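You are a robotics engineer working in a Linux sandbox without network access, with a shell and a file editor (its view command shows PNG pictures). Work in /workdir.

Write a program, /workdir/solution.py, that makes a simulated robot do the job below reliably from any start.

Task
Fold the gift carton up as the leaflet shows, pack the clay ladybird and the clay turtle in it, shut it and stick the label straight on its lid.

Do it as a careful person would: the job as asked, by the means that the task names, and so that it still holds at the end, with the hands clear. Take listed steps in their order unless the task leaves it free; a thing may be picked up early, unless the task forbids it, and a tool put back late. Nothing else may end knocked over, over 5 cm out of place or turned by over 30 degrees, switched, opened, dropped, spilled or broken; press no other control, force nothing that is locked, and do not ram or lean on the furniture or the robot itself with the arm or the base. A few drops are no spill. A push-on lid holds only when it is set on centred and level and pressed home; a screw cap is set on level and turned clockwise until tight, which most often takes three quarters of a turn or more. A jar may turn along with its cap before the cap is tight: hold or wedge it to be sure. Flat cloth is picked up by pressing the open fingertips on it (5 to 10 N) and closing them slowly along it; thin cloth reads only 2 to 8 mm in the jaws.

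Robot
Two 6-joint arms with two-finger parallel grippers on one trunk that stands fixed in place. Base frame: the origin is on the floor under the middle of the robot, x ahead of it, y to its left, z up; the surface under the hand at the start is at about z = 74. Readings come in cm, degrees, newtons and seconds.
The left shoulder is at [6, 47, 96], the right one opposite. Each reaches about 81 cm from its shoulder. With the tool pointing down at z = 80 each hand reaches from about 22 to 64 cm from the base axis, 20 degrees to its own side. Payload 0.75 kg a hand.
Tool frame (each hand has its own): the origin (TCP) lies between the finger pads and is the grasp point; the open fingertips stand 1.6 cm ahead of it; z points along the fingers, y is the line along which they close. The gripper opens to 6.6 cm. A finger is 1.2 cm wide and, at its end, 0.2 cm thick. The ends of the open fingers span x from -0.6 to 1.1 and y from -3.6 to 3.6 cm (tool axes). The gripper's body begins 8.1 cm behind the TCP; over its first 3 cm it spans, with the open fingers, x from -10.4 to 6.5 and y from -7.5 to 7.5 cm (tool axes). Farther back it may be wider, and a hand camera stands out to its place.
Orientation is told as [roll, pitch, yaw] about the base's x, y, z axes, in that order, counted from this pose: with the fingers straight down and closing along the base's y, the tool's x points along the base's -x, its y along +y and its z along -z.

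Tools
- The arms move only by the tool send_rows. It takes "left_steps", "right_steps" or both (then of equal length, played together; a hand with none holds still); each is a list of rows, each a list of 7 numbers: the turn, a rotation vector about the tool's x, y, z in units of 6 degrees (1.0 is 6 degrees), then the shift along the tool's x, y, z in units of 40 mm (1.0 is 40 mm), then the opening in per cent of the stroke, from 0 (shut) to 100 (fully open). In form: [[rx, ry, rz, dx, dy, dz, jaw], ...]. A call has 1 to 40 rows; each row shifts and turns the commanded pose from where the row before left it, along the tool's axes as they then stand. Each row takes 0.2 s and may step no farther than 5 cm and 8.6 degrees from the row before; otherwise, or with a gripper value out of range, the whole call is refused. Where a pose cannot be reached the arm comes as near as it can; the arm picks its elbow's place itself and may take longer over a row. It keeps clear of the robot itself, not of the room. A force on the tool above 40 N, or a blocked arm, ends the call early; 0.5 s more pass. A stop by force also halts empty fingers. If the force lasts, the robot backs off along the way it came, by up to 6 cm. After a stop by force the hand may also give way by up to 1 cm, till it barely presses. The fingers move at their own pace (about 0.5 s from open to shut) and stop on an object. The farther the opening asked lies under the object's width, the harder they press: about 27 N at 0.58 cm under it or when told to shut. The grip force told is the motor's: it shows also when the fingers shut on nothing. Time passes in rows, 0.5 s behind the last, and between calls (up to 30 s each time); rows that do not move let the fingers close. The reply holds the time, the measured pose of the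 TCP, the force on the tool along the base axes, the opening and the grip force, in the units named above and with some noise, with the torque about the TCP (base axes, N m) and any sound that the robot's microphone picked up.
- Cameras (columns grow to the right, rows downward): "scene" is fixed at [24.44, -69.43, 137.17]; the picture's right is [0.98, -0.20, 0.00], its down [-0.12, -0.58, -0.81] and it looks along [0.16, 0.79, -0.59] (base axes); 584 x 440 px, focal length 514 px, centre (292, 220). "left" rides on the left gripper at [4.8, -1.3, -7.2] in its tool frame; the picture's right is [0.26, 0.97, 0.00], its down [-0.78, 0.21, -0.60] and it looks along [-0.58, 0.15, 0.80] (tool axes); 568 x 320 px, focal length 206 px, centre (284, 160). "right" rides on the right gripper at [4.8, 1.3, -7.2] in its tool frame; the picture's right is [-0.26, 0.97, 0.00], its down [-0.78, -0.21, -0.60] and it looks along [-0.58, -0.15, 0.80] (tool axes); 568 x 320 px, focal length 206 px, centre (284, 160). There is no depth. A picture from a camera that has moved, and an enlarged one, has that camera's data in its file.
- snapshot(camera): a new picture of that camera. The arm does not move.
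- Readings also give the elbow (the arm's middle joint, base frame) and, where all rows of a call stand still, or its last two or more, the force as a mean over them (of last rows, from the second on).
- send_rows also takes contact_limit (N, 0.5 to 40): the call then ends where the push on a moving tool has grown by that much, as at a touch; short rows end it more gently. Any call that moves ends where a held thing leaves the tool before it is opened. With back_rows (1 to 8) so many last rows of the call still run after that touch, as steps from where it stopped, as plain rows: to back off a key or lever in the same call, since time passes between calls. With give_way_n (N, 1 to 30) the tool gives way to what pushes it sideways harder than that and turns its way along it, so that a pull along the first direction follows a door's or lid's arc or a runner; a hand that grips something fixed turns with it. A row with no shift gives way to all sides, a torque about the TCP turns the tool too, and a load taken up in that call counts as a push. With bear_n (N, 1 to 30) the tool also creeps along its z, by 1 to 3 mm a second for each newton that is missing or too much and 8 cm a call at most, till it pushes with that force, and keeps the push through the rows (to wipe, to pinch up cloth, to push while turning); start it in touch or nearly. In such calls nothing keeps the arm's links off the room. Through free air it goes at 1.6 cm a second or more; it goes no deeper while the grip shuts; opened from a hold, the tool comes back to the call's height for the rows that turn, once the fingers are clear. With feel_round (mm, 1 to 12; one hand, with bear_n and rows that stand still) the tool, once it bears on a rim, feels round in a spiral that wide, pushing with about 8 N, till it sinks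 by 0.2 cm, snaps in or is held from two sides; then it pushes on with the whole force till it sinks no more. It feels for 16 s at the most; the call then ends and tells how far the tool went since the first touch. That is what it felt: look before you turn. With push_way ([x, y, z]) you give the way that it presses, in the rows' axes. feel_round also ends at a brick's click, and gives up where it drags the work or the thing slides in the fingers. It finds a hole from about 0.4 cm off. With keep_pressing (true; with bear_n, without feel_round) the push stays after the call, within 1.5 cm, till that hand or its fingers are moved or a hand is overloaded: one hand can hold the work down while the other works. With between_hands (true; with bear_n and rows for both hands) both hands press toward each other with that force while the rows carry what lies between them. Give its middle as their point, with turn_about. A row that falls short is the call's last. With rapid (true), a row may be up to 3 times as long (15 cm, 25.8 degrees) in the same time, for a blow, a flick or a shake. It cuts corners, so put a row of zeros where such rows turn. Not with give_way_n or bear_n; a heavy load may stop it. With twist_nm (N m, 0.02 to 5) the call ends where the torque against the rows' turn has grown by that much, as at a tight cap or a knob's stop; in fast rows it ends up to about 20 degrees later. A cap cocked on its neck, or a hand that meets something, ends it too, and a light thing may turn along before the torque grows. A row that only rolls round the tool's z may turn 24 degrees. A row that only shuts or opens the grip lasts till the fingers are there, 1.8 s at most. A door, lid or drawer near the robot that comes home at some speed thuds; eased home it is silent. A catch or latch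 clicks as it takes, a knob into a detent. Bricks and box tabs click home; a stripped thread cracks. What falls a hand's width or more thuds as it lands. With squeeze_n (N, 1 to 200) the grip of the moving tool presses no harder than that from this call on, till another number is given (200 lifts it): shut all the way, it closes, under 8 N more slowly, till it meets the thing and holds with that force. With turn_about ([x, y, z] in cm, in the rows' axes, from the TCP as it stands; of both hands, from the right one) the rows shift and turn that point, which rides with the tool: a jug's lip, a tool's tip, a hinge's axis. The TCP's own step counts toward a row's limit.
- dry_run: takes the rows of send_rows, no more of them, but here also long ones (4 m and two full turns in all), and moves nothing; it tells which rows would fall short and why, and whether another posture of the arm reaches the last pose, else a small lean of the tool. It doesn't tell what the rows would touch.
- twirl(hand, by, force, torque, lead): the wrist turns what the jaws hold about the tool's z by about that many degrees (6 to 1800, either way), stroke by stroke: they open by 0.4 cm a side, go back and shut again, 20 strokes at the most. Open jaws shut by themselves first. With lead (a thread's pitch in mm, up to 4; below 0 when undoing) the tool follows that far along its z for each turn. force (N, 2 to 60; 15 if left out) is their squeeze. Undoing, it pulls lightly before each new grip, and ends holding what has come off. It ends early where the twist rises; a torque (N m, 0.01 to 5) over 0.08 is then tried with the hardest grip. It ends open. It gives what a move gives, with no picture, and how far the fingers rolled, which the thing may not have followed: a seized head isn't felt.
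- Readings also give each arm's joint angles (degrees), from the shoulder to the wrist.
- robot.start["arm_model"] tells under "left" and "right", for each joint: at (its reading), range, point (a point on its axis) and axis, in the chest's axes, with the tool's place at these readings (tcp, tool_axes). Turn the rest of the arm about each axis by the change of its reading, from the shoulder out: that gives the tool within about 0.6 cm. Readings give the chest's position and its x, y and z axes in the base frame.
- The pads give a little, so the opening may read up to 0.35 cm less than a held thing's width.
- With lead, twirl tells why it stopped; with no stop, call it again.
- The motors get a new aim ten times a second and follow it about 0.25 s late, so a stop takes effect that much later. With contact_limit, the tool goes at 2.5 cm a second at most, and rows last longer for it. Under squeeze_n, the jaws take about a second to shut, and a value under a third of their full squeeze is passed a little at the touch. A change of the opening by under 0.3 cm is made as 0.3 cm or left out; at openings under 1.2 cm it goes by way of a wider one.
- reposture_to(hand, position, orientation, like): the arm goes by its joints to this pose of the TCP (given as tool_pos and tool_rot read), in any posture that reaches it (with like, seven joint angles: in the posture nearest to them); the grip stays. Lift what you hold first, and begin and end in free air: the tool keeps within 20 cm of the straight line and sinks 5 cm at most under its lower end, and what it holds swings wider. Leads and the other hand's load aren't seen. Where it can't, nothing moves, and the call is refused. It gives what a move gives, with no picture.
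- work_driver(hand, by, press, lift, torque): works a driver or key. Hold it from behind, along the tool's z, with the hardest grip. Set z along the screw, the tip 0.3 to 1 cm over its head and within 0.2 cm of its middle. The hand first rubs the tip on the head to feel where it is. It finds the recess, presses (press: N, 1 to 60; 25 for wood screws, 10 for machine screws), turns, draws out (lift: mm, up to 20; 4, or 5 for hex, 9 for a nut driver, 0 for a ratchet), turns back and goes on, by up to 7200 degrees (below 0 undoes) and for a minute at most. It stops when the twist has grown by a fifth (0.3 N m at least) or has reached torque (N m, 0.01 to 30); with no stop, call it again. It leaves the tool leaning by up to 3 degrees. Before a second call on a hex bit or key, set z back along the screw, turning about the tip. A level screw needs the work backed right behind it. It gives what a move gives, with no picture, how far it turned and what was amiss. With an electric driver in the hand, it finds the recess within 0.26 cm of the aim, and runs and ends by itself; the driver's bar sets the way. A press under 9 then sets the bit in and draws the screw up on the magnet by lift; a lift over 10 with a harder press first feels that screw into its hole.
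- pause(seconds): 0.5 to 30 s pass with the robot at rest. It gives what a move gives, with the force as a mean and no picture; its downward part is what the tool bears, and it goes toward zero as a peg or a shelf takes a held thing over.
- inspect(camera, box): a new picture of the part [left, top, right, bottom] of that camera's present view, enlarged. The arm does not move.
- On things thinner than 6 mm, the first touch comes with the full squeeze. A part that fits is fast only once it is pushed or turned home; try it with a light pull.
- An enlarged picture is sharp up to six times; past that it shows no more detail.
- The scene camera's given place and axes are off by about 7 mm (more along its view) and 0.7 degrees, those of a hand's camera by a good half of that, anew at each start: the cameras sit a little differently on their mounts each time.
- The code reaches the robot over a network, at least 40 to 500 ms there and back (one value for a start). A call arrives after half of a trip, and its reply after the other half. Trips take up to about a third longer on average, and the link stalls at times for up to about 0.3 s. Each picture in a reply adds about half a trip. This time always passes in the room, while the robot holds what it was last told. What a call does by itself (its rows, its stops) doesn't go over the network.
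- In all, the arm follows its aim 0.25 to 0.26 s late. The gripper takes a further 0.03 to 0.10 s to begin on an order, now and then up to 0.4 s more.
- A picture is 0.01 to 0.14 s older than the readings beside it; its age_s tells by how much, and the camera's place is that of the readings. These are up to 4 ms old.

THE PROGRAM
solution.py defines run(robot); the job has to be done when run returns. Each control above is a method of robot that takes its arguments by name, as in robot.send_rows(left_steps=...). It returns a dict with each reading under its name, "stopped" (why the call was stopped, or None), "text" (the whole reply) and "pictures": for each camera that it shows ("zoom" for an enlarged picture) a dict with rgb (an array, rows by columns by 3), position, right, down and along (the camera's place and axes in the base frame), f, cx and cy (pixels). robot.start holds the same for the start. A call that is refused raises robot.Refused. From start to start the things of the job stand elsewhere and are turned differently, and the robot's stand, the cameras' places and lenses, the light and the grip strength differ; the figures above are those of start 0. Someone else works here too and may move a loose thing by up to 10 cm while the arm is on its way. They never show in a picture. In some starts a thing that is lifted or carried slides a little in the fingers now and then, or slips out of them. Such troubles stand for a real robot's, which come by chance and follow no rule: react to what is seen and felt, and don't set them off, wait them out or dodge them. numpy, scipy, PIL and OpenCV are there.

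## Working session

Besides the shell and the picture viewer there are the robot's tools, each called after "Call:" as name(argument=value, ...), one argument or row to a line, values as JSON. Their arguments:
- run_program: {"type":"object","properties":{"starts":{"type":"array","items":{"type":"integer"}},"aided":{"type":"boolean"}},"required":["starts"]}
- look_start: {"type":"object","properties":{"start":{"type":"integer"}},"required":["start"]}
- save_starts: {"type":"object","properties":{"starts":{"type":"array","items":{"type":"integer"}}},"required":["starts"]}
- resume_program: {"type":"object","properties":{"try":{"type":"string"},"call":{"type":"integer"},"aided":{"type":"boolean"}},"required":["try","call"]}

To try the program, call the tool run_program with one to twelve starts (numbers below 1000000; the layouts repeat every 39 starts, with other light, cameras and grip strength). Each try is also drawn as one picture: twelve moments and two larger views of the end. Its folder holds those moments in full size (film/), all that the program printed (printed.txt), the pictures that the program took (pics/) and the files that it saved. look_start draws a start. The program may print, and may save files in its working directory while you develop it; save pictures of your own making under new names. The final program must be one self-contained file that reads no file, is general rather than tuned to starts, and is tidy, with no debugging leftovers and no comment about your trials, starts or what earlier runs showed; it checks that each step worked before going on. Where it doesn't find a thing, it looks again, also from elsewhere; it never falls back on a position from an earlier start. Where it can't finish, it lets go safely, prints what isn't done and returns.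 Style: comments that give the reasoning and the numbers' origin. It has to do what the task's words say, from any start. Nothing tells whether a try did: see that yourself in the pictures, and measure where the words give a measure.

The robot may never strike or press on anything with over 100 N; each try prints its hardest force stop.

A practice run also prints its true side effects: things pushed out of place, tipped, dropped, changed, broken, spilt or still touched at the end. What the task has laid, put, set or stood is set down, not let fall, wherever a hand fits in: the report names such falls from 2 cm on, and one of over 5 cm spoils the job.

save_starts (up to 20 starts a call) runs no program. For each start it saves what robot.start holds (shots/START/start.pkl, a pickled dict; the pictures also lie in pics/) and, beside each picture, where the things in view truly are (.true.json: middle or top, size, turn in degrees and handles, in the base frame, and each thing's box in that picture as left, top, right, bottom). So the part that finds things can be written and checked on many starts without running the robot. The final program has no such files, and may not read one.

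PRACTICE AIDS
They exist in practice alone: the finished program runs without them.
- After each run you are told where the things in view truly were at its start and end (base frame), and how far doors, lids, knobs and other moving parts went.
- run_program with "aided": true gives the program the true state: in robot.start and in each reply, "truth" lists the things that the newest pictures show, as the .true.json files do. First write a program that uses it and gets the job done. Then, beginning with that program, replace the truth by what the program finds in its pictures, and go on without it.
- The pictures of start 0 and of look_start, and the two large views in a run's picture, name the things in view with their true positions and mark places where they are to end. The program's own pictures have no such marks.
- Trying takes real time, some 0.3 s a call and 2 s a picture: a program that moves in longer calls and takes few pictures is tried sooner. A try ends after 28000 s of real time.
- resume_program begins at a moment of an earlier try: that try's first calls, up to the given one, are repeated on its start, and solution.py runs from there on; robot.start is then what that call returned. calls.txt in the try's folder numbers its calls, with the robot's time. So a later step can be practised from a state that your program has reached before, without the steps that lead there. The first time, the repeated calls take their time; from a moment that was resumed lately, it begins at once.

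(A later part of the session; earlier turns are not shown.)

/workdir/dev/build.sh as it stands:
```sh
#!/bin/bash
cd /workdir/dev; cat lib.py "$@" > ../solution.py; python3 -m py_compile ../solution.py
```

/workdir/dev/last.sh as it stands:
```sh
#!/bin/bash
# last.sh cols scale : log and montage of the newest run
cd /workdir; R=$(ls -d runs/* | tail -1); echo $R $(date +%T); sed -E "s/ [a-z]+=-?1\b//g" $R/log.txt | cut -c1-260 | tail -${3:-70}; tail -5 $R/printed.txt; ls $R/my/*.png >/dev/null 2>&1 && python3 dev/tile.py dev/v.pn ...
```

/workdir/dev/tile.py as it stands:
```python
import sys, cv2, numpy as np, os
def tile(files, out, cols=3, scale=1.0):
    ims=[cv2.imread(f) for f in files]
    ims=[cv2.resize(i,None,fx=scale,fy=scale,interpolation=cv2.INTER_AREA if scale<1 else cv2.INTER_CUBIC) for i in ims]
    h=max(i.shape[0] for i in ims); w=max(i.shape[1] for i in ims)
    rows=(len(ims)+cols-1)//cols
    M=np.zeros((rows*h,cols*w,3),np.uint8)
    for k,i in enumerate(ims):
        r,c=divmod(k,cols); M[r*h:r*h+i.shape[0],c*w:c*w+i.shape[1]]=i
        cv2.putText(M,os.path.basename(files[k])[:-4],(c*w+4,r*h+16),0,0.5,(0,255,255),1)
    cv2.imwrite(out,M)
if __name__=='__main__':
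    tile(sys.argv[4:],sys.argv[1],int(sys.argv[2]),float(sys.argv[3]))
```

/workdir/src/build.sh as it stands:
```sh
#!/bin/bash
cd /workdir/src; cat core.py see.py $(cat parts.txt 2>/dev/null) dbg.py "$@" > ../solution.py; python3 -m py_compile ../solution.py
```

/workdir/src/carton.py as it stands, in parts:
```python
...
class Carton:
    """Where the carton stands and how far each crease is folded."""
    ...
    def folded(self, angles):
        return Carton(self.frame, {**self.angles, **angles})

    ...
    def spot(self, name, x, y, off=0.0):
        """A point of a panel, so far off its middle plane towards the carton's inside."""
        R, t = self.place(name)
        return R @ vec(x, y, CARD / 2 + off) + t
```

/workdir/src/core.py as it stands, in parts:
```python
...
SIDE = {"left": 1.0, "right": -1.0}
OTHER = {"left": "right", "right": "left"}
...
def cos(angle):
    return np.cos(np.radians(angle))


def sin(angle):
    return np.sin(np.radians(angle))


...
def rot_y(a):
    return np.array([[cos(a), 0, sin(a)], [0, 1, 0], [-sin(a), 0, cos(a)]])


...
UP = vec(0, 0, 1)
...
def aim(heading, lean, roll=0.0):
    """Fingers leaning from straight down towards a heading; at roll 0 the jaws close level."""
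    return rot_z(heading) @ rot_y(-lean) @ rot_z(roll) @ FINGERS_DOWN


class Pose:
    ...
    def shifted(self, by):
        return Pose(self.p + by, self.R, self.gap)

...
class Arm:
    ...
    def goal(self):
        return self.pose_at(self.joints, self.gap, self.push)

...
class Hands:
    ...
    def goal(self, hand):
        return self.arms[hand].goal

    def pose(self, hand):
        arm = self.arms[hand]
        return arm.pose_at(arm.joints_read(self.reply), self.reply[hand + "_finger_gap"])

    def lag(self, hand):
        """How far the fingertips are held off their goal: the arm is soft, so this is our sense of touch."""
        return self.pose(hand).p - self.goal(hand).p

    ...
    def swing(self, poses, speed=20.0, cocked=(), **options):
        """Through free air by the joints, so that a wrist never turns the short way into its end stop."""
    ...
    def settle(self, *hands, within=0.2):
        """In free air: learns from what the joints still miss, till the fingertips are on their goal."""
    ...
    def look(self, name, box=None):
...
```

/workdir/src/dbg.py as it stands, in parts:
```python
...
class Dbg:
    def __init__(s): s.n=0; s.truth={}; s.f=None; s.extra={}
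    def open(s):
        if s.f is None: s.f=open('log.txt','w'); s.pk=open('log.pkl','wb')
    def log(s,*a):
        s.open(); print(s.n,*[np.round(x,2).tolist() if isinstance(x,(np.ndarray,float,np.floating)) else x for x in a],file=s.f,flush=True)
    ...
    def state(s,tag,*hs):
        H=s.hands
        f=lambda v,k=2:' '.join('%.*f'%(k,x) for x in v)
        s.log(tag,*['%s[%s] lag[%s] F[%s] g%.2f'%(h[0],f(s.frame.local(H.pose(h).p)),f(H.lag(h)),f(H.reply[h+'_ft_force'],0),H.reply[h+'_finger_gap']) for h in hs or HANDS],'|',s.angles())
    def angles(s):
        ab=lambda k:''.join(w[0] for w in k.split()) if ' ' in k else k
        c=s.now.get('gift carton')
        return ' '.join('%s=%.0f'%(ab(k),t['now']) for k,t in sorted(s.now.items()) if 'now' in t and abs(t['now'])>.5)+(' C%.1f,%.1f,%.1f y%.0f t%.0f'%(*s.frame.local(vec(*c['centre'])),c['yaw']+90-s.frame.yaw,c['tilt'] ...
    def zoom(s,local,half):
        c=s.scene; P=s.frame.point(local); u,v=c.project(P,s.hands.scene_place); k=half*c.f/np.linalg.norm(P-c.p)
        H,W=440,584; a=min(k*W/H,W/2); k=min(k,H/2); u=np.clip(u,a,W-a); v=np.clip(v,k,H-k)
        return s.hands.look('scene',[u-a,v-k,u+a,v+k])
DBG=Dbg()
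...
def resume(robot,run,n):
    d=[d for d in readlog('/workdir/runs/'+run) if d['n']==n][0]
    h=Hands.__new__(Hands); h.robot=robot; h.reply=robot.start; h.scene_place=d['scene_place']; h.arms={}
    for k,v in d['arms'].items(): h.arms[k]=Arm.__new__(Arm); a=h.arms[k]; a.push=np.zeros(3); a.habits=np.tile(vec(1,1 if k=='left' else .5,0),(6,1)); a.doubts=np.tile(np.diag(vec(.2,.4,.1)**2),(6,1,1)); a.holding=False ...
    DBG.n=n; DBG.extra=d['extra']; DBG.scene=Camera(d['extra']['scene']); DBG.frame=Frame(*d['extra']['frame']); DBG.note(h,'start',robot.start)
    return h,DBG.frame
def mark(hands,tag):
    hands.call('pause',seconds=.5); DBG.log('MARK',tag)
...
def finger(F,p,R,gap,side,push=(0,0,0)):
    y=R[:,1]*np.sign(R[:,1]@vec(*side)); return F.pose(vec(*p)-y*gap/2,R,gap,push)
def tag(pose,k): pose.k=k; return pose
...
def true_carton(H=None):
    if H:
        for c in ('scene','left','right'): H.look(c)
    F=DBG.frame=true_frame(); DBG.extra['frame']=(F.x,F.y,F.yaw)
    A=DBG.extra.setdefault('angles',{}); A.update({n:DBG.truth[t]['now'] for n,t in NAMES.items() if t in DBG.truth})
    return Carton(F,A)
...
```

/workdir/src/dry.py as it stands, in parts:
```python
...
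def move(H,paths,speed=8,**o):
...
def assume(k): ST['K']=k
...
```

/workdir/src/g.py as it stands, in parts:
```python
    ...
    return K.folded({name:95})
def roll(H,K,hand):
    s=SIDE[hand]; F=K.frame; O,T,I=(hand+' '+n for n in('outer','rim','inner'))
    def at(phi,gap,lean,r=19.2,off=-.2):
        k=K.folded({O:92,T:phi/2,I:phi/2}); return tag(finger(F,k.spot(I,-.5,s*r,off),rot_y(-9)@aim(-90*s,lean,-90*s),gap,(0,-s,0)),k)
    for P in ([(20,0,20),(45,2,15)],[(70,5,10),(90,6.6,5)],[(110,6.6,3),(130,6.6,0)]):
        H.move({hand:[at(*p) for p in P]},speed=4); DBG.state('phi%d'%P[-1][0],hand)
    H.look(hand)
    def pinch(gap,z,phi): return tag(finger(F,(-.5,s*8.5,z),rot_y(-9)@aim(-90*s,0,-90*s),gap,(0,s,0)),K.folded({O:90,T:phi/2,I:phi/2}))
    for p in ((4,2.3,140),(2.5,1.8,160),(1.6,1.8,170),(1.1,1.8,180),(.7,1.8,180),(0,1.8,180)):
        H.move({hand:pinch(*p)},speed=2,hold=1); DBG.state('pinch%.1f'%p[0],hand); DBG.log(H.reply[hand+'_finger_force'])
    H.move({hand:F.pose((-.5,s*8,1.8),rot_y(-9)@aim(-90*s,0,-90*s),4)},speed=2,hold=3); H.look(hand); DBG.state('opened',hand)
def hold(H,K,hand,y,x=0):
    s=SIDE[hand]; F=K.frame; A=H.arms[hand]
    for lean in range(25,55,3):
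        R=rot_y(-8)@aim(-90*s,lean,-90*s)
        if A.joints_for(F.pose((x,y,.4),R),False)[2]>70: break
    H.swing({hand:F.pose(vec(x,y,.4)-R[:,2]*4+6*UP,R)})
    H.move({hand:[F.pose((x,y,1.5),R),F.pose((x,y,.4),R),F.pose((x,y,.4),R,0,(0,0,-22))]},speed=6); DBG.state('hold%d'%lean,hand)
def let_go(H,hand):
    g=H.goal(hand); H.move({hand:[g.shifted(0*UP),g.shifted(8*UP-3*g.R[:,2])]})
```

View /workdir/runs/031_start3/film.png

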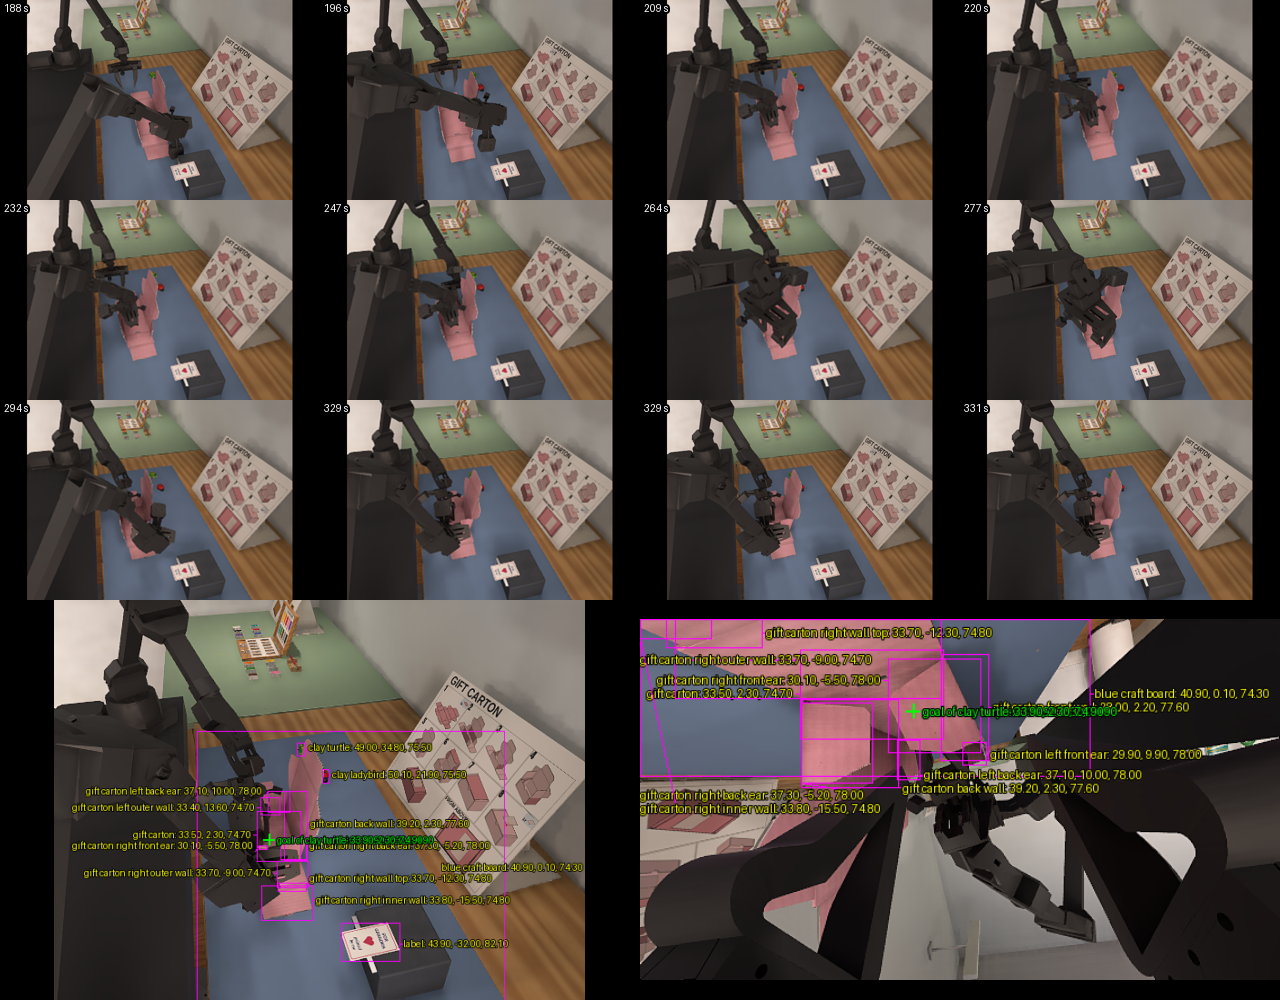

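```bash
cd /workdir/src; python3 - <<'E'
g=open('g.py').read()
run='''def run(robot):
    H,F=resume(robot,'031_start3',153); K=Carton(F,DBG.extra['angles']); assume(K)
    s=-1; h='right'; X=-2.0
    H.move({h:H.goal(h).shifted((0,0,8))})
    def R(lean): return rot_y(-9)@aim(-90*s,lean,-90*s)
    def at(a,b,lean,r=20.7,off=0,push=0,down=0):
        k=K.folded({h+' outer':a,h+' rim':b/2,h+' inner':b/2}); return tag(F.pose(k.spot(h+' inner',X,s*r,off),R(lean),0,(0,-s*push*cos(a+b/2),-push*sin(a+b/2)-down)),k)
    H.swing({h:at(0,0,42,21.8,5)})
    let_go(H,'left'); hold(H,K,'left',3); K=true_carton(H); F=K.frame
    H.move({h:at(0,0,42,21.8,1.2)}); H.settle(h); mark(H,'ready')
    H.move({h:[at(0,0,42,21.6),at(0,0,42,down=1),at(0,0,42,push=3.5,down=2)]},speed=2); H.look('left'); H.look('scene'); DBG.state('touch',h)
    for a in (4,10,18,28): H.move({h:at(a,min(a,20),42,push=3.5)},speed=3); DBG.state('a%d'%a,h)
    for p in ((25,15,42,20.7,-1.5),(35,15,42,19.5,-.8),(50,15,38,18.6,-.5),(70,15,28,18.4,-.4),(90,15,22,18.6,-.3)): H.move({h:at(*p)},speed=4); DBG.state(str(p[0]),h)
    H.look(h); H.look('scene'); mark(H,'up'); roll(H,K,h)
    H.move({h:H.goal(h).shifted((0,0,10))}); true_carton(H); DBG.state('done'); mark(H,'right side')
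'''
open('x12.py','w').write(g+run)
E
Q=1 python3 dry.py x12.py 0,0;  ./build.sh x12.py
```

```text
1 L39 l.rail/left front ear 0.1, [-57, 38, 97, -18, 20, 138] [40, 9, 132, -83, -41, 47]
2 L43 l.rail/left front ear 0.1, [-57, 38, 97, -18, 20, 138] [30, -10, 115, 9, -14, 80]
3 L43 l.rail/left front ear 0.1, [-57, 38, 97, -18, 20, 138] [29, 17, 139, 100, 33, 113]
4 L35<44 l.rail/left front ear 0.1, [-57, 24, 98, -12, 33, 131] [29, 17, 139, 100, 33, 113]
5 L32<44 [-52, 19, 109, -19, 28, 143] [29, 17, 139, 100, 33, 113]
6 L33<44 l.f-/left front ear -0.9, l.f-/left back ear -0.3, [-53, 34, 107, -31, 17, 156] [29, 17, 139, 100, 33, 113]
7 L45 l.f-/left front ear -0.9, l.f-/left back ear -0.3, [-53, 34, 107, -31, 17, 156] [29, 25, 139, 111, 35, 99]
8 L46 l.f-/left front ear -0.9, l.f-/left back ear -0.3, [-53, 34, 107, -31, 17, 156] [31, 28, 137, 115, 35, 96]
9 L47 [-53, 34, 107, -31, 17, 156] [32, 26, 137, 112, 34, 100], l.f-/left front ear -0.9, l.f-/left back ear -0.3
10 L47 [-53, 34, 107, -31, 17, 156] [32, 22, 137, 107, 32, 107], l.f-/left front ear -0.9, l.f-/left back ear -0.3
11 L47 [-53, 34, 107, -31, 17, 156] [34, 17, 137, 100, 30, 117], l.f-/left front ear -0.9, l.f-/left back ear -0.3
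12 L47 [-53, 34, 107, -31, 17, 156] [36, 14, 135, 94, 29, 126], l.f-/left front ear -0.9, l.f-/left back ear -0.3
13 L48 [-53, 34, 107, -31, 17, 156] [33, 17, 137, 100, 31, 116], l.f-/left front ear -0.9, l.f-/left back ear -0.3
14 L48 [-53, 34, 107, -31, 17, 156] [37, 16, 134, 97, 28, 124], l.f-/left front ear -0.9, l.f-/left back ear -0.3
15 L48 l.f-/left front ear -0.9, l.f-/left back ear -0.3, [-53, 34, 107, -31, 17, 156] [43, 14, 128, 80, 22, 147]
16 L48 l.f-/left front ear -0.9, l.f-/left back ear -0.3, r UNREACH [ 47.  14. 123.  54.  20. 176.], r JUMP [  51.   15.  117.   29.   23. -156.], [-53, 34, 107, -31, 17, 156] [51, 15, 117, 29, 23, -156]
17 L48 l.f-/left front ear -0.9, l.f-/left back ear -0.3, [-53, 34, 107, -31, 17, 156] [57, 20, 105, 10, 32, -133]
18 L21<49 l.f-/left front ear -0.9, l.f-/left back ear -0.3, [-53, 34, 107, -31, 17, 156] [58, 27, 94, 1, 42, -124]
19 L21<49 l.f-/left front ear -0.9, l.f-/left back ear -0.3, [-53, 34, 107, -31, 17, 156] [60, 33, 88, -7, 50, -117]
20 L21<49 l.f-/left front ear -0.9, l.f-/left back ear -0.3, l.rail/r.rail 0.5, [-53, 34, 107, -31, 17, 156] [61, 38, 86, -10, 52, -114]
21 L25<49 [-53, 34, 107, -31, 17, 156] [61, 40, 84, -10, 52, -113], l.f-/left front ear -0.9, l.f-/left back ear -0.3, l.rail/r.rail -0.5
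22 L25<49 [-53, 34, 107, -31, 17, 156] [61, 40, 86, -10, 50, -113], l.f-/left front ear -0.9, l.f-/left back ear -0.3, l.rail/r.rail 0.0
23 L25<49 [-53, 34, 107, -31, 17, 156] [61, 39, 87, -10, 49, -114], l.f-/left front ear -0.9, l.f-/left back ear -0.3, l.rail/r.rail 0.4
24 L25<49 [-53, 34, 107, -31, 17, 156] [60, 39, 88, -10, 49, -114], l.f-/left front ear -0.9, l.f-/left back ear -0.3, l.rail/r.rail 0.6
25 L25<49 [-53, 34, 107, -31, 17, 156] [60, 39, 88, -10, 49, -114], l.f-/left front ear -0.9, l.f-/left back ear -0.3, l.rail/r.rail 0.7, r.f-/right front ear -0.5, r.f-/right inner -0.3
26 L25<49 [-53, 34, 107, -31, 17, 156] [60, 38, 89, -10, 48, -114], l.f-/left front ear -0.9, l.f-/left back ear -0.3, l.rail/r.rail 1.0, r.f-/right front ear -0.8, r.f-/right outer -0.3, r.f-/right rim -0.9, r.f-/right inner -0.9
27 L26<49 [-53, 34, 107, -31, 17, 156] [60, 39, 88, -10, 49, -114], l.f-/left front ear -0.9, l.f-/left back ear -0.3, l.rail/r.rail 0.6
28 L50 l.f-/left front ear -0.9, l.f-/left back ear -0.3, l.rail/r.rail 1.1, [-53, 34, 107, -31, 17, 156] [60, 29, 84, -9, 63, -117]
```

```bash
cd /workdir/src; python3 - <<'E'
g=open('g.py').read()
a=g.index('def roll'); b=g.index('def hold')
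g=g[:a]+'''def steep(s,lean): return rot_y(-12)@aim(-90*s,lean,90*s)
def roll(H,K,hand):
    s=SIDE[hand]; F=K.frame; O,T,I=(hand+' '+n for n in('outer','rim','inner'))
    def at(phi,gap,lean,r=19.2,off=-.2):
        k=K.folded({O:92,T:min(phi*.65,90),I:phi-min(phi*.65,90)}); return tag(finger(F,k.spot(I,-.5,s*r,off),steep(s,lean),gap,(0,-s,0)),k)
    for P in ([(20,0,20),(45,2,18)],[(70,5,15),(90,6.6,12)],[(110,6.6,8)],[(130,6.6,0)]):
        H.move({hand:[at(*p) for p in P]},speed=4); DBG.state('phi%d'%P[-1][0],hand)
        if P[-1][0]==110: H.look(OTHER[hand]); let_go(H,OTHER[hand]); DBG.state('alone',hand)
    H.look(hand)
    def pinch(gap,z,phi): return tag(finger(F,(0,s*8.5,z),steep(s,0),gap,(0,s,0)),K.folded({O:90,T:90,I:phi-90}))
    for p in ((4,2.3,140),(2.5,1.8,160),(1.6,1.8,170),(1.1,1.8,180),(.7,1.8,180),(0,1.8,180)):
        H.move({hand:pinch(*p)},speed=2,hold=1); DBG.state('pinch%.1f'%p[0],hand); DBG.log(H.reply[hand+'_finger_force'])
    H.move({hand:F.pose((0,s*8,1.8),steep(s,0),4)},speed=2,hold=3); H.look(hand); DBG.state('opened',hand)
'''+g[b:].replace("g.shifted(8*UP-3*g.R[:,2])","g.shifted(4*UP-2*g.R[:,2]),g.shifted(4*UP-10*g.R[:,2])")
open('g.py','w').write(g)
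x=open('x12.py').read(); run=x[x.index('def run'):].replace("def R(lean): return rot_y(-9)@aim(-90*s,lean,-90*s)","def R(lean): return steep(s,lean)").replace("'left',3)","'left',1.5)")
open('x12.py','w').write(g+run)
E
python3 dry.py x12.py 0,0;  ./build.sh x12.py
```

```text
1 L41 l.rail/left front ear 0.1
2 L45 l.rail/left front ear 0.1
3 L45 l.rail/left front ear 0.1
4 L37<46 l.rail/left front ear 0.1
19 L22<51 l.rail/r.f+ 0.7
20 L22<51 l.rail/r.f+ 0.5, l.rail/r.rail 0.6
21 L37<23<51 l.rail/r.f+ 0.5, l.rail/r.rail -0.2
24 L27<51 r.d405/lid 0.6, r.d405/right wing 0.6
25 L27<51 r.d405/lid 0.6, r.d405/right wing 0.6
26 L27<51 r.d405/lid 0.6, r.d405/right wing 0.6
27 L27<51 r.f+/right front ear -0.5, r.f+/right inner -0.3, r.d405/lid 0.6, r.d405/right wing 0.6
28 L27<51 r.f+/right front ear -0.7, r.f+/right outer -0.3, r.f+/right rim -0.9, r.f+/right inner -0.9, r.d405/lid 0.6, r.d405/right wing 0.6
29 L28<51 r.d405/lid 0.6, r.d405/right wing 0.6
```

Call:
resume_program(
  try="031_start3",
  call=153,
  aided=true,
)

```text
start 3: the program ran to its end; ended at 400 s after 47 calls; force stops 0; side effects: none; picture: runs/032_start3/film.png
truly, at the start (base frame, cm): gift carton middle [33.5, 0.1, 74.7], turned -90.0 degrees; clay ladybird middle [50.1, 21.9, 75.5], turned -81.0 degrees; gift carton inside top [33.9, 0.1, 74.9], turned -90.0 degrees; clay turtle middle [49.0, 34.8, 75.5], turned -90.0 degrees; label middle [43.9, -32.0, 82.1], turned -90.0 degrees; gift carton right outer wall middle [33.4, -11.2, 74.7], turned to 0.0 degrees (shut 90.0, open 0.0); gift carton right wall top middle [33.4, -14.5, 74.7], turned to -0.0 degrees (shut 90.0, open 0.0); gift carton right inner wall middle [33.4, -17.7, 74.7], turned to -0.0 degrees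 (shut 90.0, open 0.0); gift carton right front ear middle [25.7, -10.0, 74.7], turned to -0.0 degrees (shut 90.0, open 0.0); gift carton right back ear middle [41.1, -10.1, 74.7], turned to 0.0 degrees (shut 90.0, open 0.0); gift carton front wall middle [25.7, 0.1, 74.7], turned to 0.0 degrees (shut 90.0, open 0.0); gift carton back wall middle [41.4, 0.0, 74.7], turned to -0.0 degrees (shut 90.0, open 0.0); blue craft board middle [41.0, 0.0, 74.3], turned -90.0 degrees; gift carton left inner wall middle [33.6, 17.8, 74.7], turned to -0.0 degrees (shut 90.0, open 0.0); gift carton right lid wing middle [49.0, -9.3, 74.7], turned to 0.0 degrees (shut 90.0, open 0.0); gift carton left wall top middle [33.5, 14.6, 74.7], turned to -0.0 degrees (shut 90.0, open 0.0)
truly, at the end (base frame, cm): gift carton middle [33.7, 2.0, 74.7], turned -90.0 degrees; clay ladybird middle [50.1, 21.9, 75.5], turned -81.0 degrees; gift carton inside top [34.1, 2.0, 74.9], turned -90.0 degrees; label middle [43.9, -31.9, 82.1], turned -90.0 degrees; gift carton right lid wing middle [41.5, -7.3, 85.0], turned to 1.4 degrees (shut 90.0, open 0.0); gift carton left lid wing middle [41.4, 11.3, 85.0], turned to 3.0 degrees (shut 90.0, open 0.0); gift carton right front ear middle [30.2, -6.2, 78.0], turned to 85.7 degrees (shut 90.0, open 0.0); gift carton right back ear middle [37.4, -5.6, 78.0], turned to 101.7 degrees (shut 90.0, open 0.0); gift carton lid middle [41.5, 2.0, 85.0], turned to 0.2 degrees (shut 90.0, open 0.0); gift carton left front ear middle [30.2, 9.7, 78.0], turned to 97.2 degrees (shut 90.0, open 0.0); gift carton left back ear middle [37.3, 9.6, 78.0], turned to 99.4 degrees (shut 90.0, open 0.0); gift carton tuck flap middle [43.6, 2.0, 92.0], turned to 0.0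 degrees (shut 90.0, open 0.0); gift carton right outer wall middle [33.7, -9.3, 74.8], turned to 0.2 degrees (shut 90.0, open 0.0); gift carton front wall middle [28.1, 2.0, 77.6], turned to 77.1 degrees (shut 90.0, open 0.0); gift carton back wall middle [39.4, 2.0, 77.6], turned to 73.8 degrees (shut 90.0, open 0.0); gift carton right wall top middle [33.7, -12.6, 74.8], turned to 0.0 degrees (shut 90.0, open 0.0)
truly, parts that move: gift carton right outer wall turns from 90 (shut) to 0 (open) degrees: 0 at the start, -0.4 to 0.3 on the way, 0.2 at the end; gift carton right wall top turns from 90 (shut) to 0 (open) degrees: -0 at the start, -0 to -0 on the way, 0 at the end; gift carton right inner wall turns from 90 (shut) to 0 (open) degrees: -0 at the start, -0 to -0 on the way, -0 at the end; gift carton right front ear turns from 90 (shut) to 0 (open) degrees: -0 at the start, -1.3 to 167.2 on the way, 85.7 at the end; gift carton right back ear turns from 90 (shut) to 0 (open) degrees: 0 at the start, 0 to 172 on the way, 101.7 at the end; gift carton front wall turns from 90 (shut) to 0 (open) degrees: 0 at the start, 0 to 92.3 on the way, 77.1 at the end; gift carton back wall turns from 90 (shut) to 0 (open) degrees: -0 at the start, -0 to 87.9 on the way, 73.8 at the end; gift carton left inner wall turns from 90 (shut) to 0 (open) degrees: -0 at the start, -0 to -0 on the way, -0 at the end
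```

```bash
cd /workdir; dev/last.sh 4 0.55 60
```

```text
runs/032_start3 11:54:37
160 hold25 l[-0.17 1.62 0.25] lag[-0.17 0.12 -0.15] F[3 -6 20] g0.00 | bw=74 fw=77 lbe=99 lfe=97 rbe=102 rfe=97 C0.1,-0.2,0.1 y0 t0
165 MARK ready
168 touch r[-2.02 -20.72 0.10] lag[-0.02 -0.02 -0.05] F[-3 -8 11] g0.00 | bw=74 fw=77 lbe=99 lfe=97 rbe=102 rfe=97 C0.0,0.0,0.1 y-0 t0
169 a4 r[-2.68 -19.87 1.56] lag[-0.69 0.74 0.12] F[5 3 -10] g0.00 | bw=74 fw=77 lbe=99 lfe=97 rbe=102 rfe=97 C0.0,0.1,0.1 y-0 t0
170 a10 r[-2.69 -19.56 3.39] lag[-0.70 0.67 0.05] F[4 1 -8] g0.00 | bw=74 fw=77 lbe=99 lfe=97 rbe=102 rfe=97 C0.0,0.1,0.1 y-0 t0
171 a18 r[-2.75 -18.72 5.57] lag[-0.76 0.49 -0.13] F[0 -1 -7] g0.00 | bw=74 fw=77 lbe=99 lfe=97 rbe=102 rfe=97 C0.0,0.1,0.1 y-0 t0
172 a28 r[-2.66 -17.57 7.42] lag[-0.66 0.36 -0.25] F[0 -1 -8] g0.00 | bw=74 fw=77 lbe=99 lfe=97 rbe=102 rfe=97 C0.0,0.1,0.1 y-0 t0
173 25 r[-2.00 -19.64 5.57] lag[0.00 0.01 -0.03] F[1 1 4] g0.00 | bw=74 fw=77 lbe=99 lfe=97 rbe=102 rfe=97 C0.0,0.1,0.1 y-0 t0
174 35 r[-2.09 -17.33 6.88] lag[-0.09 -0.11 -0.14] F[0 -0 -7] g0.00 | bw=74 fw=77 lbe=99 lfe=97 rbe=102 rfe=97 C0.0,0.1,0.1 y-0 t0
175 50 r[-1.95 -14.59 8.27] lag[0.05 -0.11 -0.13] F[2 -0 -5] g0.00 | bw=74 fw=77 lbe=99 lfe=97 rbe=102 rfe=97 C0.0,0.1,0.1 y-0 t0
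176 70 r[-2.15 -11.17 9.77] lag[-0.15 -0.00 -0.06] F[-6 -7 0] g0.00 | bw=74 fw=77 lbe=99 lfe=97 rbe=102 rfe=97 C0.0,0.1,0.1 y-0 t0
177 90 r[-2.14 -7.61 10.35] lag[-0.14 -0.08 -0.05] F[-6 -8 1] g0.00 | bw=74 fw=77 lbe=99 lfe=97 rbe=102 rfe=97 C0.0,0.1,0.1 y-0 t0
180 MARK up
181 phi45 r[-0.59 -5.78 9.37] lag[-0.15 -0.12 -0.04] F[-6 -9 -0] g2.00 | bw=74 fw=77 lbe=99 lfe=97 rbe=102 rfe=97 C0.0,0.1,0.1 y-0 t0
182 phi90 r[-0.43 -6.47 5.87] lag[-0.07 -0.07 0.12] F[-5 -9 2] g6.59 | bw=74 fw=77 lbe=99 lfe=97 rbe=102 rfe=97 C0.0,0.1,0.1 y-0 t0
183 phi110 r[-0.54 -6.67 4.38] lag[-0.13 -0.04 0.03] F[-5 -8 1] g6.59 | bw=74 fw=77 lbe=99 lfe=97 rbe=102 rfe=97 C0.0,0.1,0.1 y-0 t0
185 alone r[-0.45 -6.61 4.43] lag[-0.04 0.02 0.08] F[-4 -7 1] g6.59 | bw=74 fw=77 lfe=97 llw=3 rbe=102 rfe=97 C0.0,0.0,0.1 y-0 t0
186 phi130 r[-0.56 -7.41 3.33] lag[-0.05 -0.04 -0.01] F[-5 -8 2] g6.59 | bw=74 fw=77 lfe=97 llw=3 rbe=102 rfe=97 C0.0,0.0,0.1 y-0 t0
188 pinch4.0 r[-0.17 -6.49 2.37] lag[-0.17 0.00 0.07] F[-5 -10 2] g4.03 | bw=74 fw=77 lbe=99 rbe=102 rfe=97 C0.0,0.0,0.1 y-0 t0
188 0.1
189 pinch2.5 r[0.04 -7.29 1.90] lag[0.04 -0.04 0.10] F[7 11 -6] g2.52 | bw=74 fw=77 lbe=99 rbe=102 rfe=97 C0.0,0.0,0.1 y-0 t0
189 0.1
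190 pinch1.6 r[0.04 -7.78 1.87] lag[0.04 -0.07 0.07] F[6 12 -6] g1.63 | bw=74 fw=77 lbe=99 rbe=102 rfe=97 C0.0,0.0,0.1 y-0 t0
190 0.0
191 pinch1.1 r[0.10 -8.02 1.92] lag[0.10 -0.06 0.12] F[6 11 -6] g1.11 | bw=74 fw=77 lbe=99 rbe=102 rfe=97 C0.0,0.0,0.1 y-0 t0
191 0.0
192 pinch0.7 r[0.03 -8.12 1.88] lag[0.03 0.04 0.08] F[7 12 -5] g0.63 | bw=74 fw=77 lbe=99 rbe=102 rfe=94 C0.0,0.0,0.1 y-0 t0
192 0.2
193 pinch0.0 r[0.00 -8.45 1.94] lag[0.00 0.05 0.14] F[6 11 -1] g0.00 | bw=74 fw=77 lbe=99 rbe=102 rfe=86 C0.1,-0.1,0.2 y-1 t0
193 18.2
195 opened r[-0.17 -8.09 1.83] lag[-0.17 -0.09 0.03] F[-5 -9 2] g4.03 | bw=74 fw=77 lbe=99 rbe=102 rfe=86 C0.1,-0.1,0.1 y-1 t0
199 done l[-1.42 6.28 13.47] lag[0.10 0.27 0.09] F[3 -4 -3] g0.00 r[-0.11 -7.81 11.95] lag[-0.17 0.08 0.15] F[-0 1 -6] g4.03 | bw=74 fw=77 lbe=99 lfe=97 llw=3 rbe=102 rfe=86 C0.0,0.0,0.1 y0 t0
200 MARK right side
```

View /workdir/dev/v.png

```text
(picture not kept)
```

```bash
cd /workdir/src; python3 - <<'E'
g=open('g.py').read()
run='''def run(robot):
    H,F=resume(robot,'032_start3',165); K=Carton(F,DBG.extra['angles']); assume(K)
    s=-1; h='right'; X=0
    DBG.hide='bw fw lbe lfe llw'.split()
    def at(a,b,lean,r=20.7,off=0,push=0,down=0):
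        k=K.folded({h+' outer':a,h+' rim':b/2,h+' inner':b/2}); return tag(F.pose(k.spot(h+' inner',X,s*r,off),steep(s,lean),0,(0,-s*push*cos(a+b/2),-push*sin(a+b/2)-down)),k)
    for X,push in ((0,5),(-1.7,7),(0,9)):
        H.move({h:[H.goal(h).shifted(UP),at(0,0,42,22,1.2)]})
        H.move({h:[at(0,0,42,21.8,.05)]},speed=2); DBG.state('down',h)
        H.move({h:[at(0,0,42,off=.05),at(0,0,42,off=.05,push=push,down=1)]},speed=2); DBG.state('touch',h); DBG.zoom((0,-19,1),6)
        for a in (1,2,4):
            H.move({h:at(a,a,42,push=push)},speed=.6); DBG.state('a%d'%a,h)
        if H.lag(h)[1]<.1*push: break
    else: return
    for a in (10,18): H.move({h:at(a,a,42,push=3.5)},speed=3); DBG.state('a%d'%a,h)
    for p in ((18,15,42,20.7,-1.5),(30,15,42,19.5,-.8),(50,15,38,18.6,-.5),(70,15,28,18.4,-.4),(90,15,22,18.6,-.3)): H.move({h:at(*p)},speed=4); DBG.state(str(p[0]),h)
    H.look(h); H.look('scene'); mark(H,'up'); roll(H,K,h)
    H.move({h:H.goal(h).shifted((0,0,10))}); DBG.hide=[]; true_carton(H); DBG.state('done'); mark(H,'right side')
'''
open('x12.py','w').write(g+run)
d=open('dbg.py').read()
d=d.replace("s.extra={}\n","s.extra={}; s.hide=[]\n",1).replace("abs(t['now'])>.5)","abs(t['now'])>.5 and ab(k) not in s.hide)")
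open('dbg.py','w').write(d)
E
./build.sh x12.py
```

```text
(no output)
```

Call:
resume_program(
  try="032_start3",
  call=165,
  aided=true,
)

```text
start 3: the program ran to its end; ended at 425 s after 51 calls; force stops 0; side effects: none; picture: runs/033_start3/film.png
truly, at the start (base frame, cm): gift carton middle [33.5, 0.1, 74.7], turned -90.0 degrees; clay ladybird middle [50.1, 21.9, 75.5], turned -81.0 degrees; gift carton inside top [33.9, 0.1, 74.9], turned -90.0 degrees; clay turtle middle [49.0, 34.8, 75.5], turned -90.0 degrees; label middle [43.9, -32.0, 82.1], turned -90.0 degrees; gift carton right outer wall middle [33.4, -11.2, 74.7], turned to 0.0 degrees (shut 90.0, open 0.0); gift carton right wall top middle [33.4, -14.5, 74.7], turned to -0.0 degrees (shut 90.0, open 0.0); gift carton right inner wall middle [33.4, -17.7, 74.7], turned to -0.0 degrees (shut 90.0, open 0.0); gift carton right front ear middle [25.7, -10.0, 74.7], turned to -0.0 degrees (shut 90.0, open 0.0); gift carton right back ear middle [41.1, -10.1, 74.7], turned to 0.0 degrees (shut 90.0, open 0.0); gift carton front wall middle [25.7, 0.1, 74.7], turned to 0.0 degrees (shut 90.0, open 0.0); gift carton back wall middle [41.4, 0.0, 74.7], turned to -0.0 degrees (shut 90.0, open 0.0); blue craft board middle [41.0, 0.0, 74.3], turned -90.0 degrees; gift carton left inner wall middle [33.6, 17.8, 74.7], turned to -0.0 degrees (shut 90.0, open 0.0); gift carton right lid wing middle [49.0, -9.3, 74.7], turned to 0.0 degrees (shut 90.0, open 0.0); gift carton left wall top middle [33.5, 14.6, 74.7], turned to -0.0 degrees (shut 90.0, open 0.0)
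truly, at the end (base frame, cm): gift carton middle [33.6, 2.1, 74.7], turned -90.0 degrees; clay ladybird middle [50.1, 21.9, 75.5], turned -81.0 degrees; gift carton inside top [34.0, 2.1, 74.9], turned -90.0 degrees; label middle [43.9, -31.9, 82.1], turned -90.0 degrees; gift carton right lid wing middle [41.4, -7.2, 85.0], turned to 1.4 degrees (shut 90.0, open 0.0); gift carton right back ear middle [37.3, -5.4, 78.0], turned to 101.7 degrees (shut 90.0, open 0.0); gift carton right front ear middle [30.2, -6.1, 77.9], turned to 82.5 degrees (shut 90.0, open 0.0); gift carton left lid wing middle [41.4, 11.5, 85.0], turned to 3.0 degrees (shut 90.0, open 0.0); gift carton left front ear middle [30.2, 9.9, 77.9], turned to 97.2 degrees (shut 90.0, open 0.0); gift carton lid middle [41.5, 2.1, 85.0], turned to 0.2 degrees (shut 90.0, open 0.0); gift carton left back ear middle [37.3, 9.8, 78.0], turned to 99.4 degrees (shut 90.0, open 0.0); gift carton tuck flap middle [43.5, 2.1, 92.0], turned to 0.0 degrees (shut 90.0, open 0.0); gift carton right outer wall middle [33.6, -9.2, 74.8], turned to 0.1 degrees (shut 90.0, open 0.0); gift carton front wall middle [28.1, 2.1, 77.6], turned to 77.2 degrees (shut 90.0, open 0.0); gift carton back wall middle [39.3, 2.1, 77.6], turned to 73.8 degrees (shut 90.0, open 0.0); gift carton right wall top middle [33.6, -12.5, 74.8], turned to -0.1 degrees (shut 90.0, open 0.0)
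truly, parts that move: gift carton right outer wall turns from 90 (shut) to 0 (open) degrees: 0 at the start, 0 to 0.2 on the way, 0.1 at the end; gift carton right wall top turns from 90 (shut) to 0 (open) degrees: -0 at the start, -0.1 to 6.7 on the way, -0.1 at the end; gift carton right inner wall turns from 90 (shut) to 0 (open) degrees: -0 at the start, -0.1 to 8 on the way, -0.1 at the end; gift carton right front ear turns from 90 (shut) to 0 (open) degrees: -0 at the start, -0 to 97.3 on the way, 82.5 at the end; gift carton right back ear turns from 90 (shut) to 0 (open) degrees: 0 at the start, 0 to 101.7 on the way, 101.7 at the end; gift carton front wall turns from 90 (shut) to 0 (open) degrees: 0 at the start, 0 to 77.2 on the way, 77.2 at the end; gift carton back wall turns from 90 (shut) to 0 (open) degrees: -0 at the start, -0 to 74 on the way, 73.8 at the end; gift carton left inner wall turns from 90 (shut) to 0 (open) degrees: -0 at the start, -0 to -0 on the way, -0 at the end
```

```bash
cd /workdir; dev/last.sh 4 0.55 60
```

```text
runs/033_start3 12:04:02
167 down r[-0.22 -21.85 0.11] lag[-0.22 -0.05 -0.09] F[-5 -4 8] g0.00 | rbe=102 rfe=97 C0.0,0.0,0.1 y-0 t0
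168 touch r[0.11 -21.01 0.12] lag[0.11 -0.31 -0.08] F[-3 -12 5] g0.00 | rbe=102 rfe=97 C0.0,0.0,0.1 y-0 t0
170 a1 r[0.13 -20.98 0.31] lag[0.14 -0.29 -0.16] F[5 -6 -11] g0.00 | rbe=102 rfe=97 C0.0,0.1,0.1 y-0 t0
171 a2 r[-1.08 -19.46 0.95] lag[-1.11 1.20 0.15] F[3 1 -8] g0.00 | rbe=102 rfe=97 C0.0,0.1,0.1 y-0 t0
172 a4 r[-0.99 -19.32 1.70] lag[-1.02 1.29 0.26] F[4 3 -9] g0.00 | rbe=102 rfe=97 C0.0,0.1,0.1 y-0 t0
174 down r[-1.77 -21.92 0.13] lag[-0.06 -0.12 -0.07] F[-5 -3 9] g0.00 | rbe=102 rfe=97 C0.0,0.1,0.1 y-0 t0
175 touch r[-1.82 -20.62 0.14] lag[-0.12 0.08 -0.06] F[-1 -11 6] g0.00 | rbe=102 rfe=97 C0.0,0.1,0.1 y-0 t0
177 a1 r[-1.83 -20.59 0.43] lag[-0.13 0.10 -0.04] F[5 -9 -8] g0.00 | rbe=102 rfe=97 C0.0,0.1,0.1 y-0 t0
178 a2 r[-3.12 -19.14 1.10] lag[-1.45 1.52 0.30] F[2 2 -8] g0.00 | rbe=102 rfe=97 C0.0,0.1,0.1 y-0 t0
179 a4 r[-3.04 -19.02 1.84] lag[-1.37 1.58 0.40] F[4 3 -8] g0.00 | rbe=102 rfe=97 C0.0,0.1,0.1 y-0 t0
181 down r[-0.06 -21.95 0.11] lag[-0.06 -0.15 -0.09] F[-5 -4 8] g0.00 | rbe=102 rfe=97 C-0.1,0.1,0.1 y-0 t0
182 touch r[0.07 -20.85 0.19] lag[0.08 -0.15 -0.01] F[-1 -16 3] g0.00 | rbe=102 rfe=97 C-0.1,0.1,0.1 y-0 t0
184 a1 r[0.09 -20.80 0.40] lag[0.09 -0.11 -0.07] F[6 -15 -11] g0.00 | rbe=102 rfe=97 riw=2 rwt=2 C-0.1,0.2,0.1 y-0 t0
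185 a2 r[0.10 -20.76 0.94] lag[0.10 -0.08 0.14] F[5 -14 -7] g0.00 | rbe=102 rfe=97 riw=5 rwt=4 C-0.1,0.2,0.1 y-0 t0
186 a4 r[0.07 -20.63 1.59] lag[0.07 0.00 0.14] F[6 -14 -7] g0.00 | rbe=102 rfe=97 riw=8 rwt=7 C-0.1,0.2,0.1 y-0 t0
187 a10 r[-0.88 -19.40 3.40] lag[-0.90 0.82 0.05] F[5 4 -8] g0.00 | rbe=102 rfe=97 C-0.1,0.2,0.1 y-0 t0
188 a18 r[-0.77 -18.70 5.53] lag[-0.78 0.51 -0.17] F[-0 -1 -7] g0.00 | rbe=102 rfe=97 C-0.1,0.2,0.1 y-0 t0
189 18 r[0.19 -20.34 4.08] lag[0.19 -0.11 -0.10] F[1 2 4] g0.00 | rbe=102 rfe=97 C-0.1,0.2,0.1 y-0 t0
190 30 r[0.03 -17.96 6.10] lag[0.04 -0.18 -0.12] F[-0 -1 -8] g0.00 | rbe=102 rfe=97 C-0.1,0.2,0.1 y-0 t0
191 50 r[0.04 -14.61 8.35] lag[0.05 -0.12 -0.05] F[1 -0 -5] g0.00 | rfe=97 C-0.1,0.2,0.1 y-0 t0
192 70 r[-0.11 -11.27 9.67] lag[-0.11 -0.11 -0.16] F[-6 -6 1] g0.00 | rbe=102 rfe=97 C-0.1,0.2,0.1 y-0 t0
193 90 r[-0.09 -7.73 10.36] lag[-0.08 -0.19 -0.03] F[-6 -8 1] g0.00 | rbe=102 rfe=97 C-0.1,0.2,0.1 y-0 t0
196 MARK up
197 phi45 r[-0.57 -5.80 9.47] lag[-0.13 -0.14 0.06] F[-6 -8 0] g2.00 | rbe=102 rfe=97 C-0.1,0.2,0.1 y-0 t0
198 phi90 r[-0.50 -6.52 5.73] lag[-0.14 -0.12 -0.02] F[-5 -10 2] g6.59 | rbe=102 rfe=97 C-0.1,0.2,0.1 y-0 t0
199 phi110 r[-0.40 -6.75 4.38] lag[0.01 -0.12 0.03] F[-4 -9 2] g6.59 | rbe=102 rfe=97 C-0.1,0.2,0.1 y-0 t0
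201 alone r[-0.34 -6.61 4.43] lag[0.06 0.02 0.08] F[-2 -7 2] g6.59 | rbe=102 rfe=97 C0.0,0.1,0.1 y-0 t0
202 phi130 r[-0.54 -7.41 3.26] lag[-0.04 -0.04 -0.08] F[-5 -10 2] g6.59 | rbe=102 rfe=97 C0.0,0.1,0.1 y-0 t0
204 pinch4.0 r[-0.10 -6.66 2.30] lag[-0.10 -0.16 0.00] F[-4 -10 1] g4.03 | rbe=102 rfe=97 C0.0,0.1,0.1 y-0 t0
204 0.0
205 pinch2.5 r[0.08 -7.36 1.91] lag[0.08 -0.11 0.11] F[7 12 -5] g2.52 | rbe=102 rfe=97 C0.0,0.1,0.1 y-0 t0
205 0.0
206 pinch1.6 r[0.04 -7.82 1.86] lag[0.04 -0.12 0.06] F[4 8 -5] g1.63 | rbe=102 rfe=97 C0.0,0.1,0.1 y-0 t0
206 0.0
207 pinch1.1 r[0.05 -8.06 1.92] lag[0.05 -0.11 0.12] F[6 12 -6] g1.11 | rbe=102 rfe=96 C0.0,0.1,0.1 y-0 t0
207 0.0
208 pinch0.7 r[0.01 -8.27 1.85] lag[0.01 -0.12 0.05] F[5 8 -6] g0.63 | rbe=102 rfe=91 C0.0,0.1,0.1 y-0 t0
208 0.0
209 pinch0.0 r[-0.06 -8.57 1.90] lag[-0.06 -0.07 0.10] F[6 12 0] g0.00 | rbe=102 rfe=83 C0.0,0.0,0.2 y-1 t0
209 17.7
211 opened r[-0.13 -8.19 1.78] lag[-0.13 -0.19 -0.02] F[-4 -8 1] g4.03 | rbe=102 rfe=82 C0.0,0.0,0.1 y-1 t0
215 done l[-1.41 6.17 13.34] lag[0.02 0.26 -0.03] F[2 -5 -3] g0.00 r[-0.01 -8.06 11.74] lag[-0.17 -0.06 -0.06] F[0 1 -6] g4.03 | bw=74 fw=77 lbe=99 lfe=97 llw=3 rbe=102 rfe=82 C0.0,0.0,0.1 y0 t0
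216 MARK right side
```

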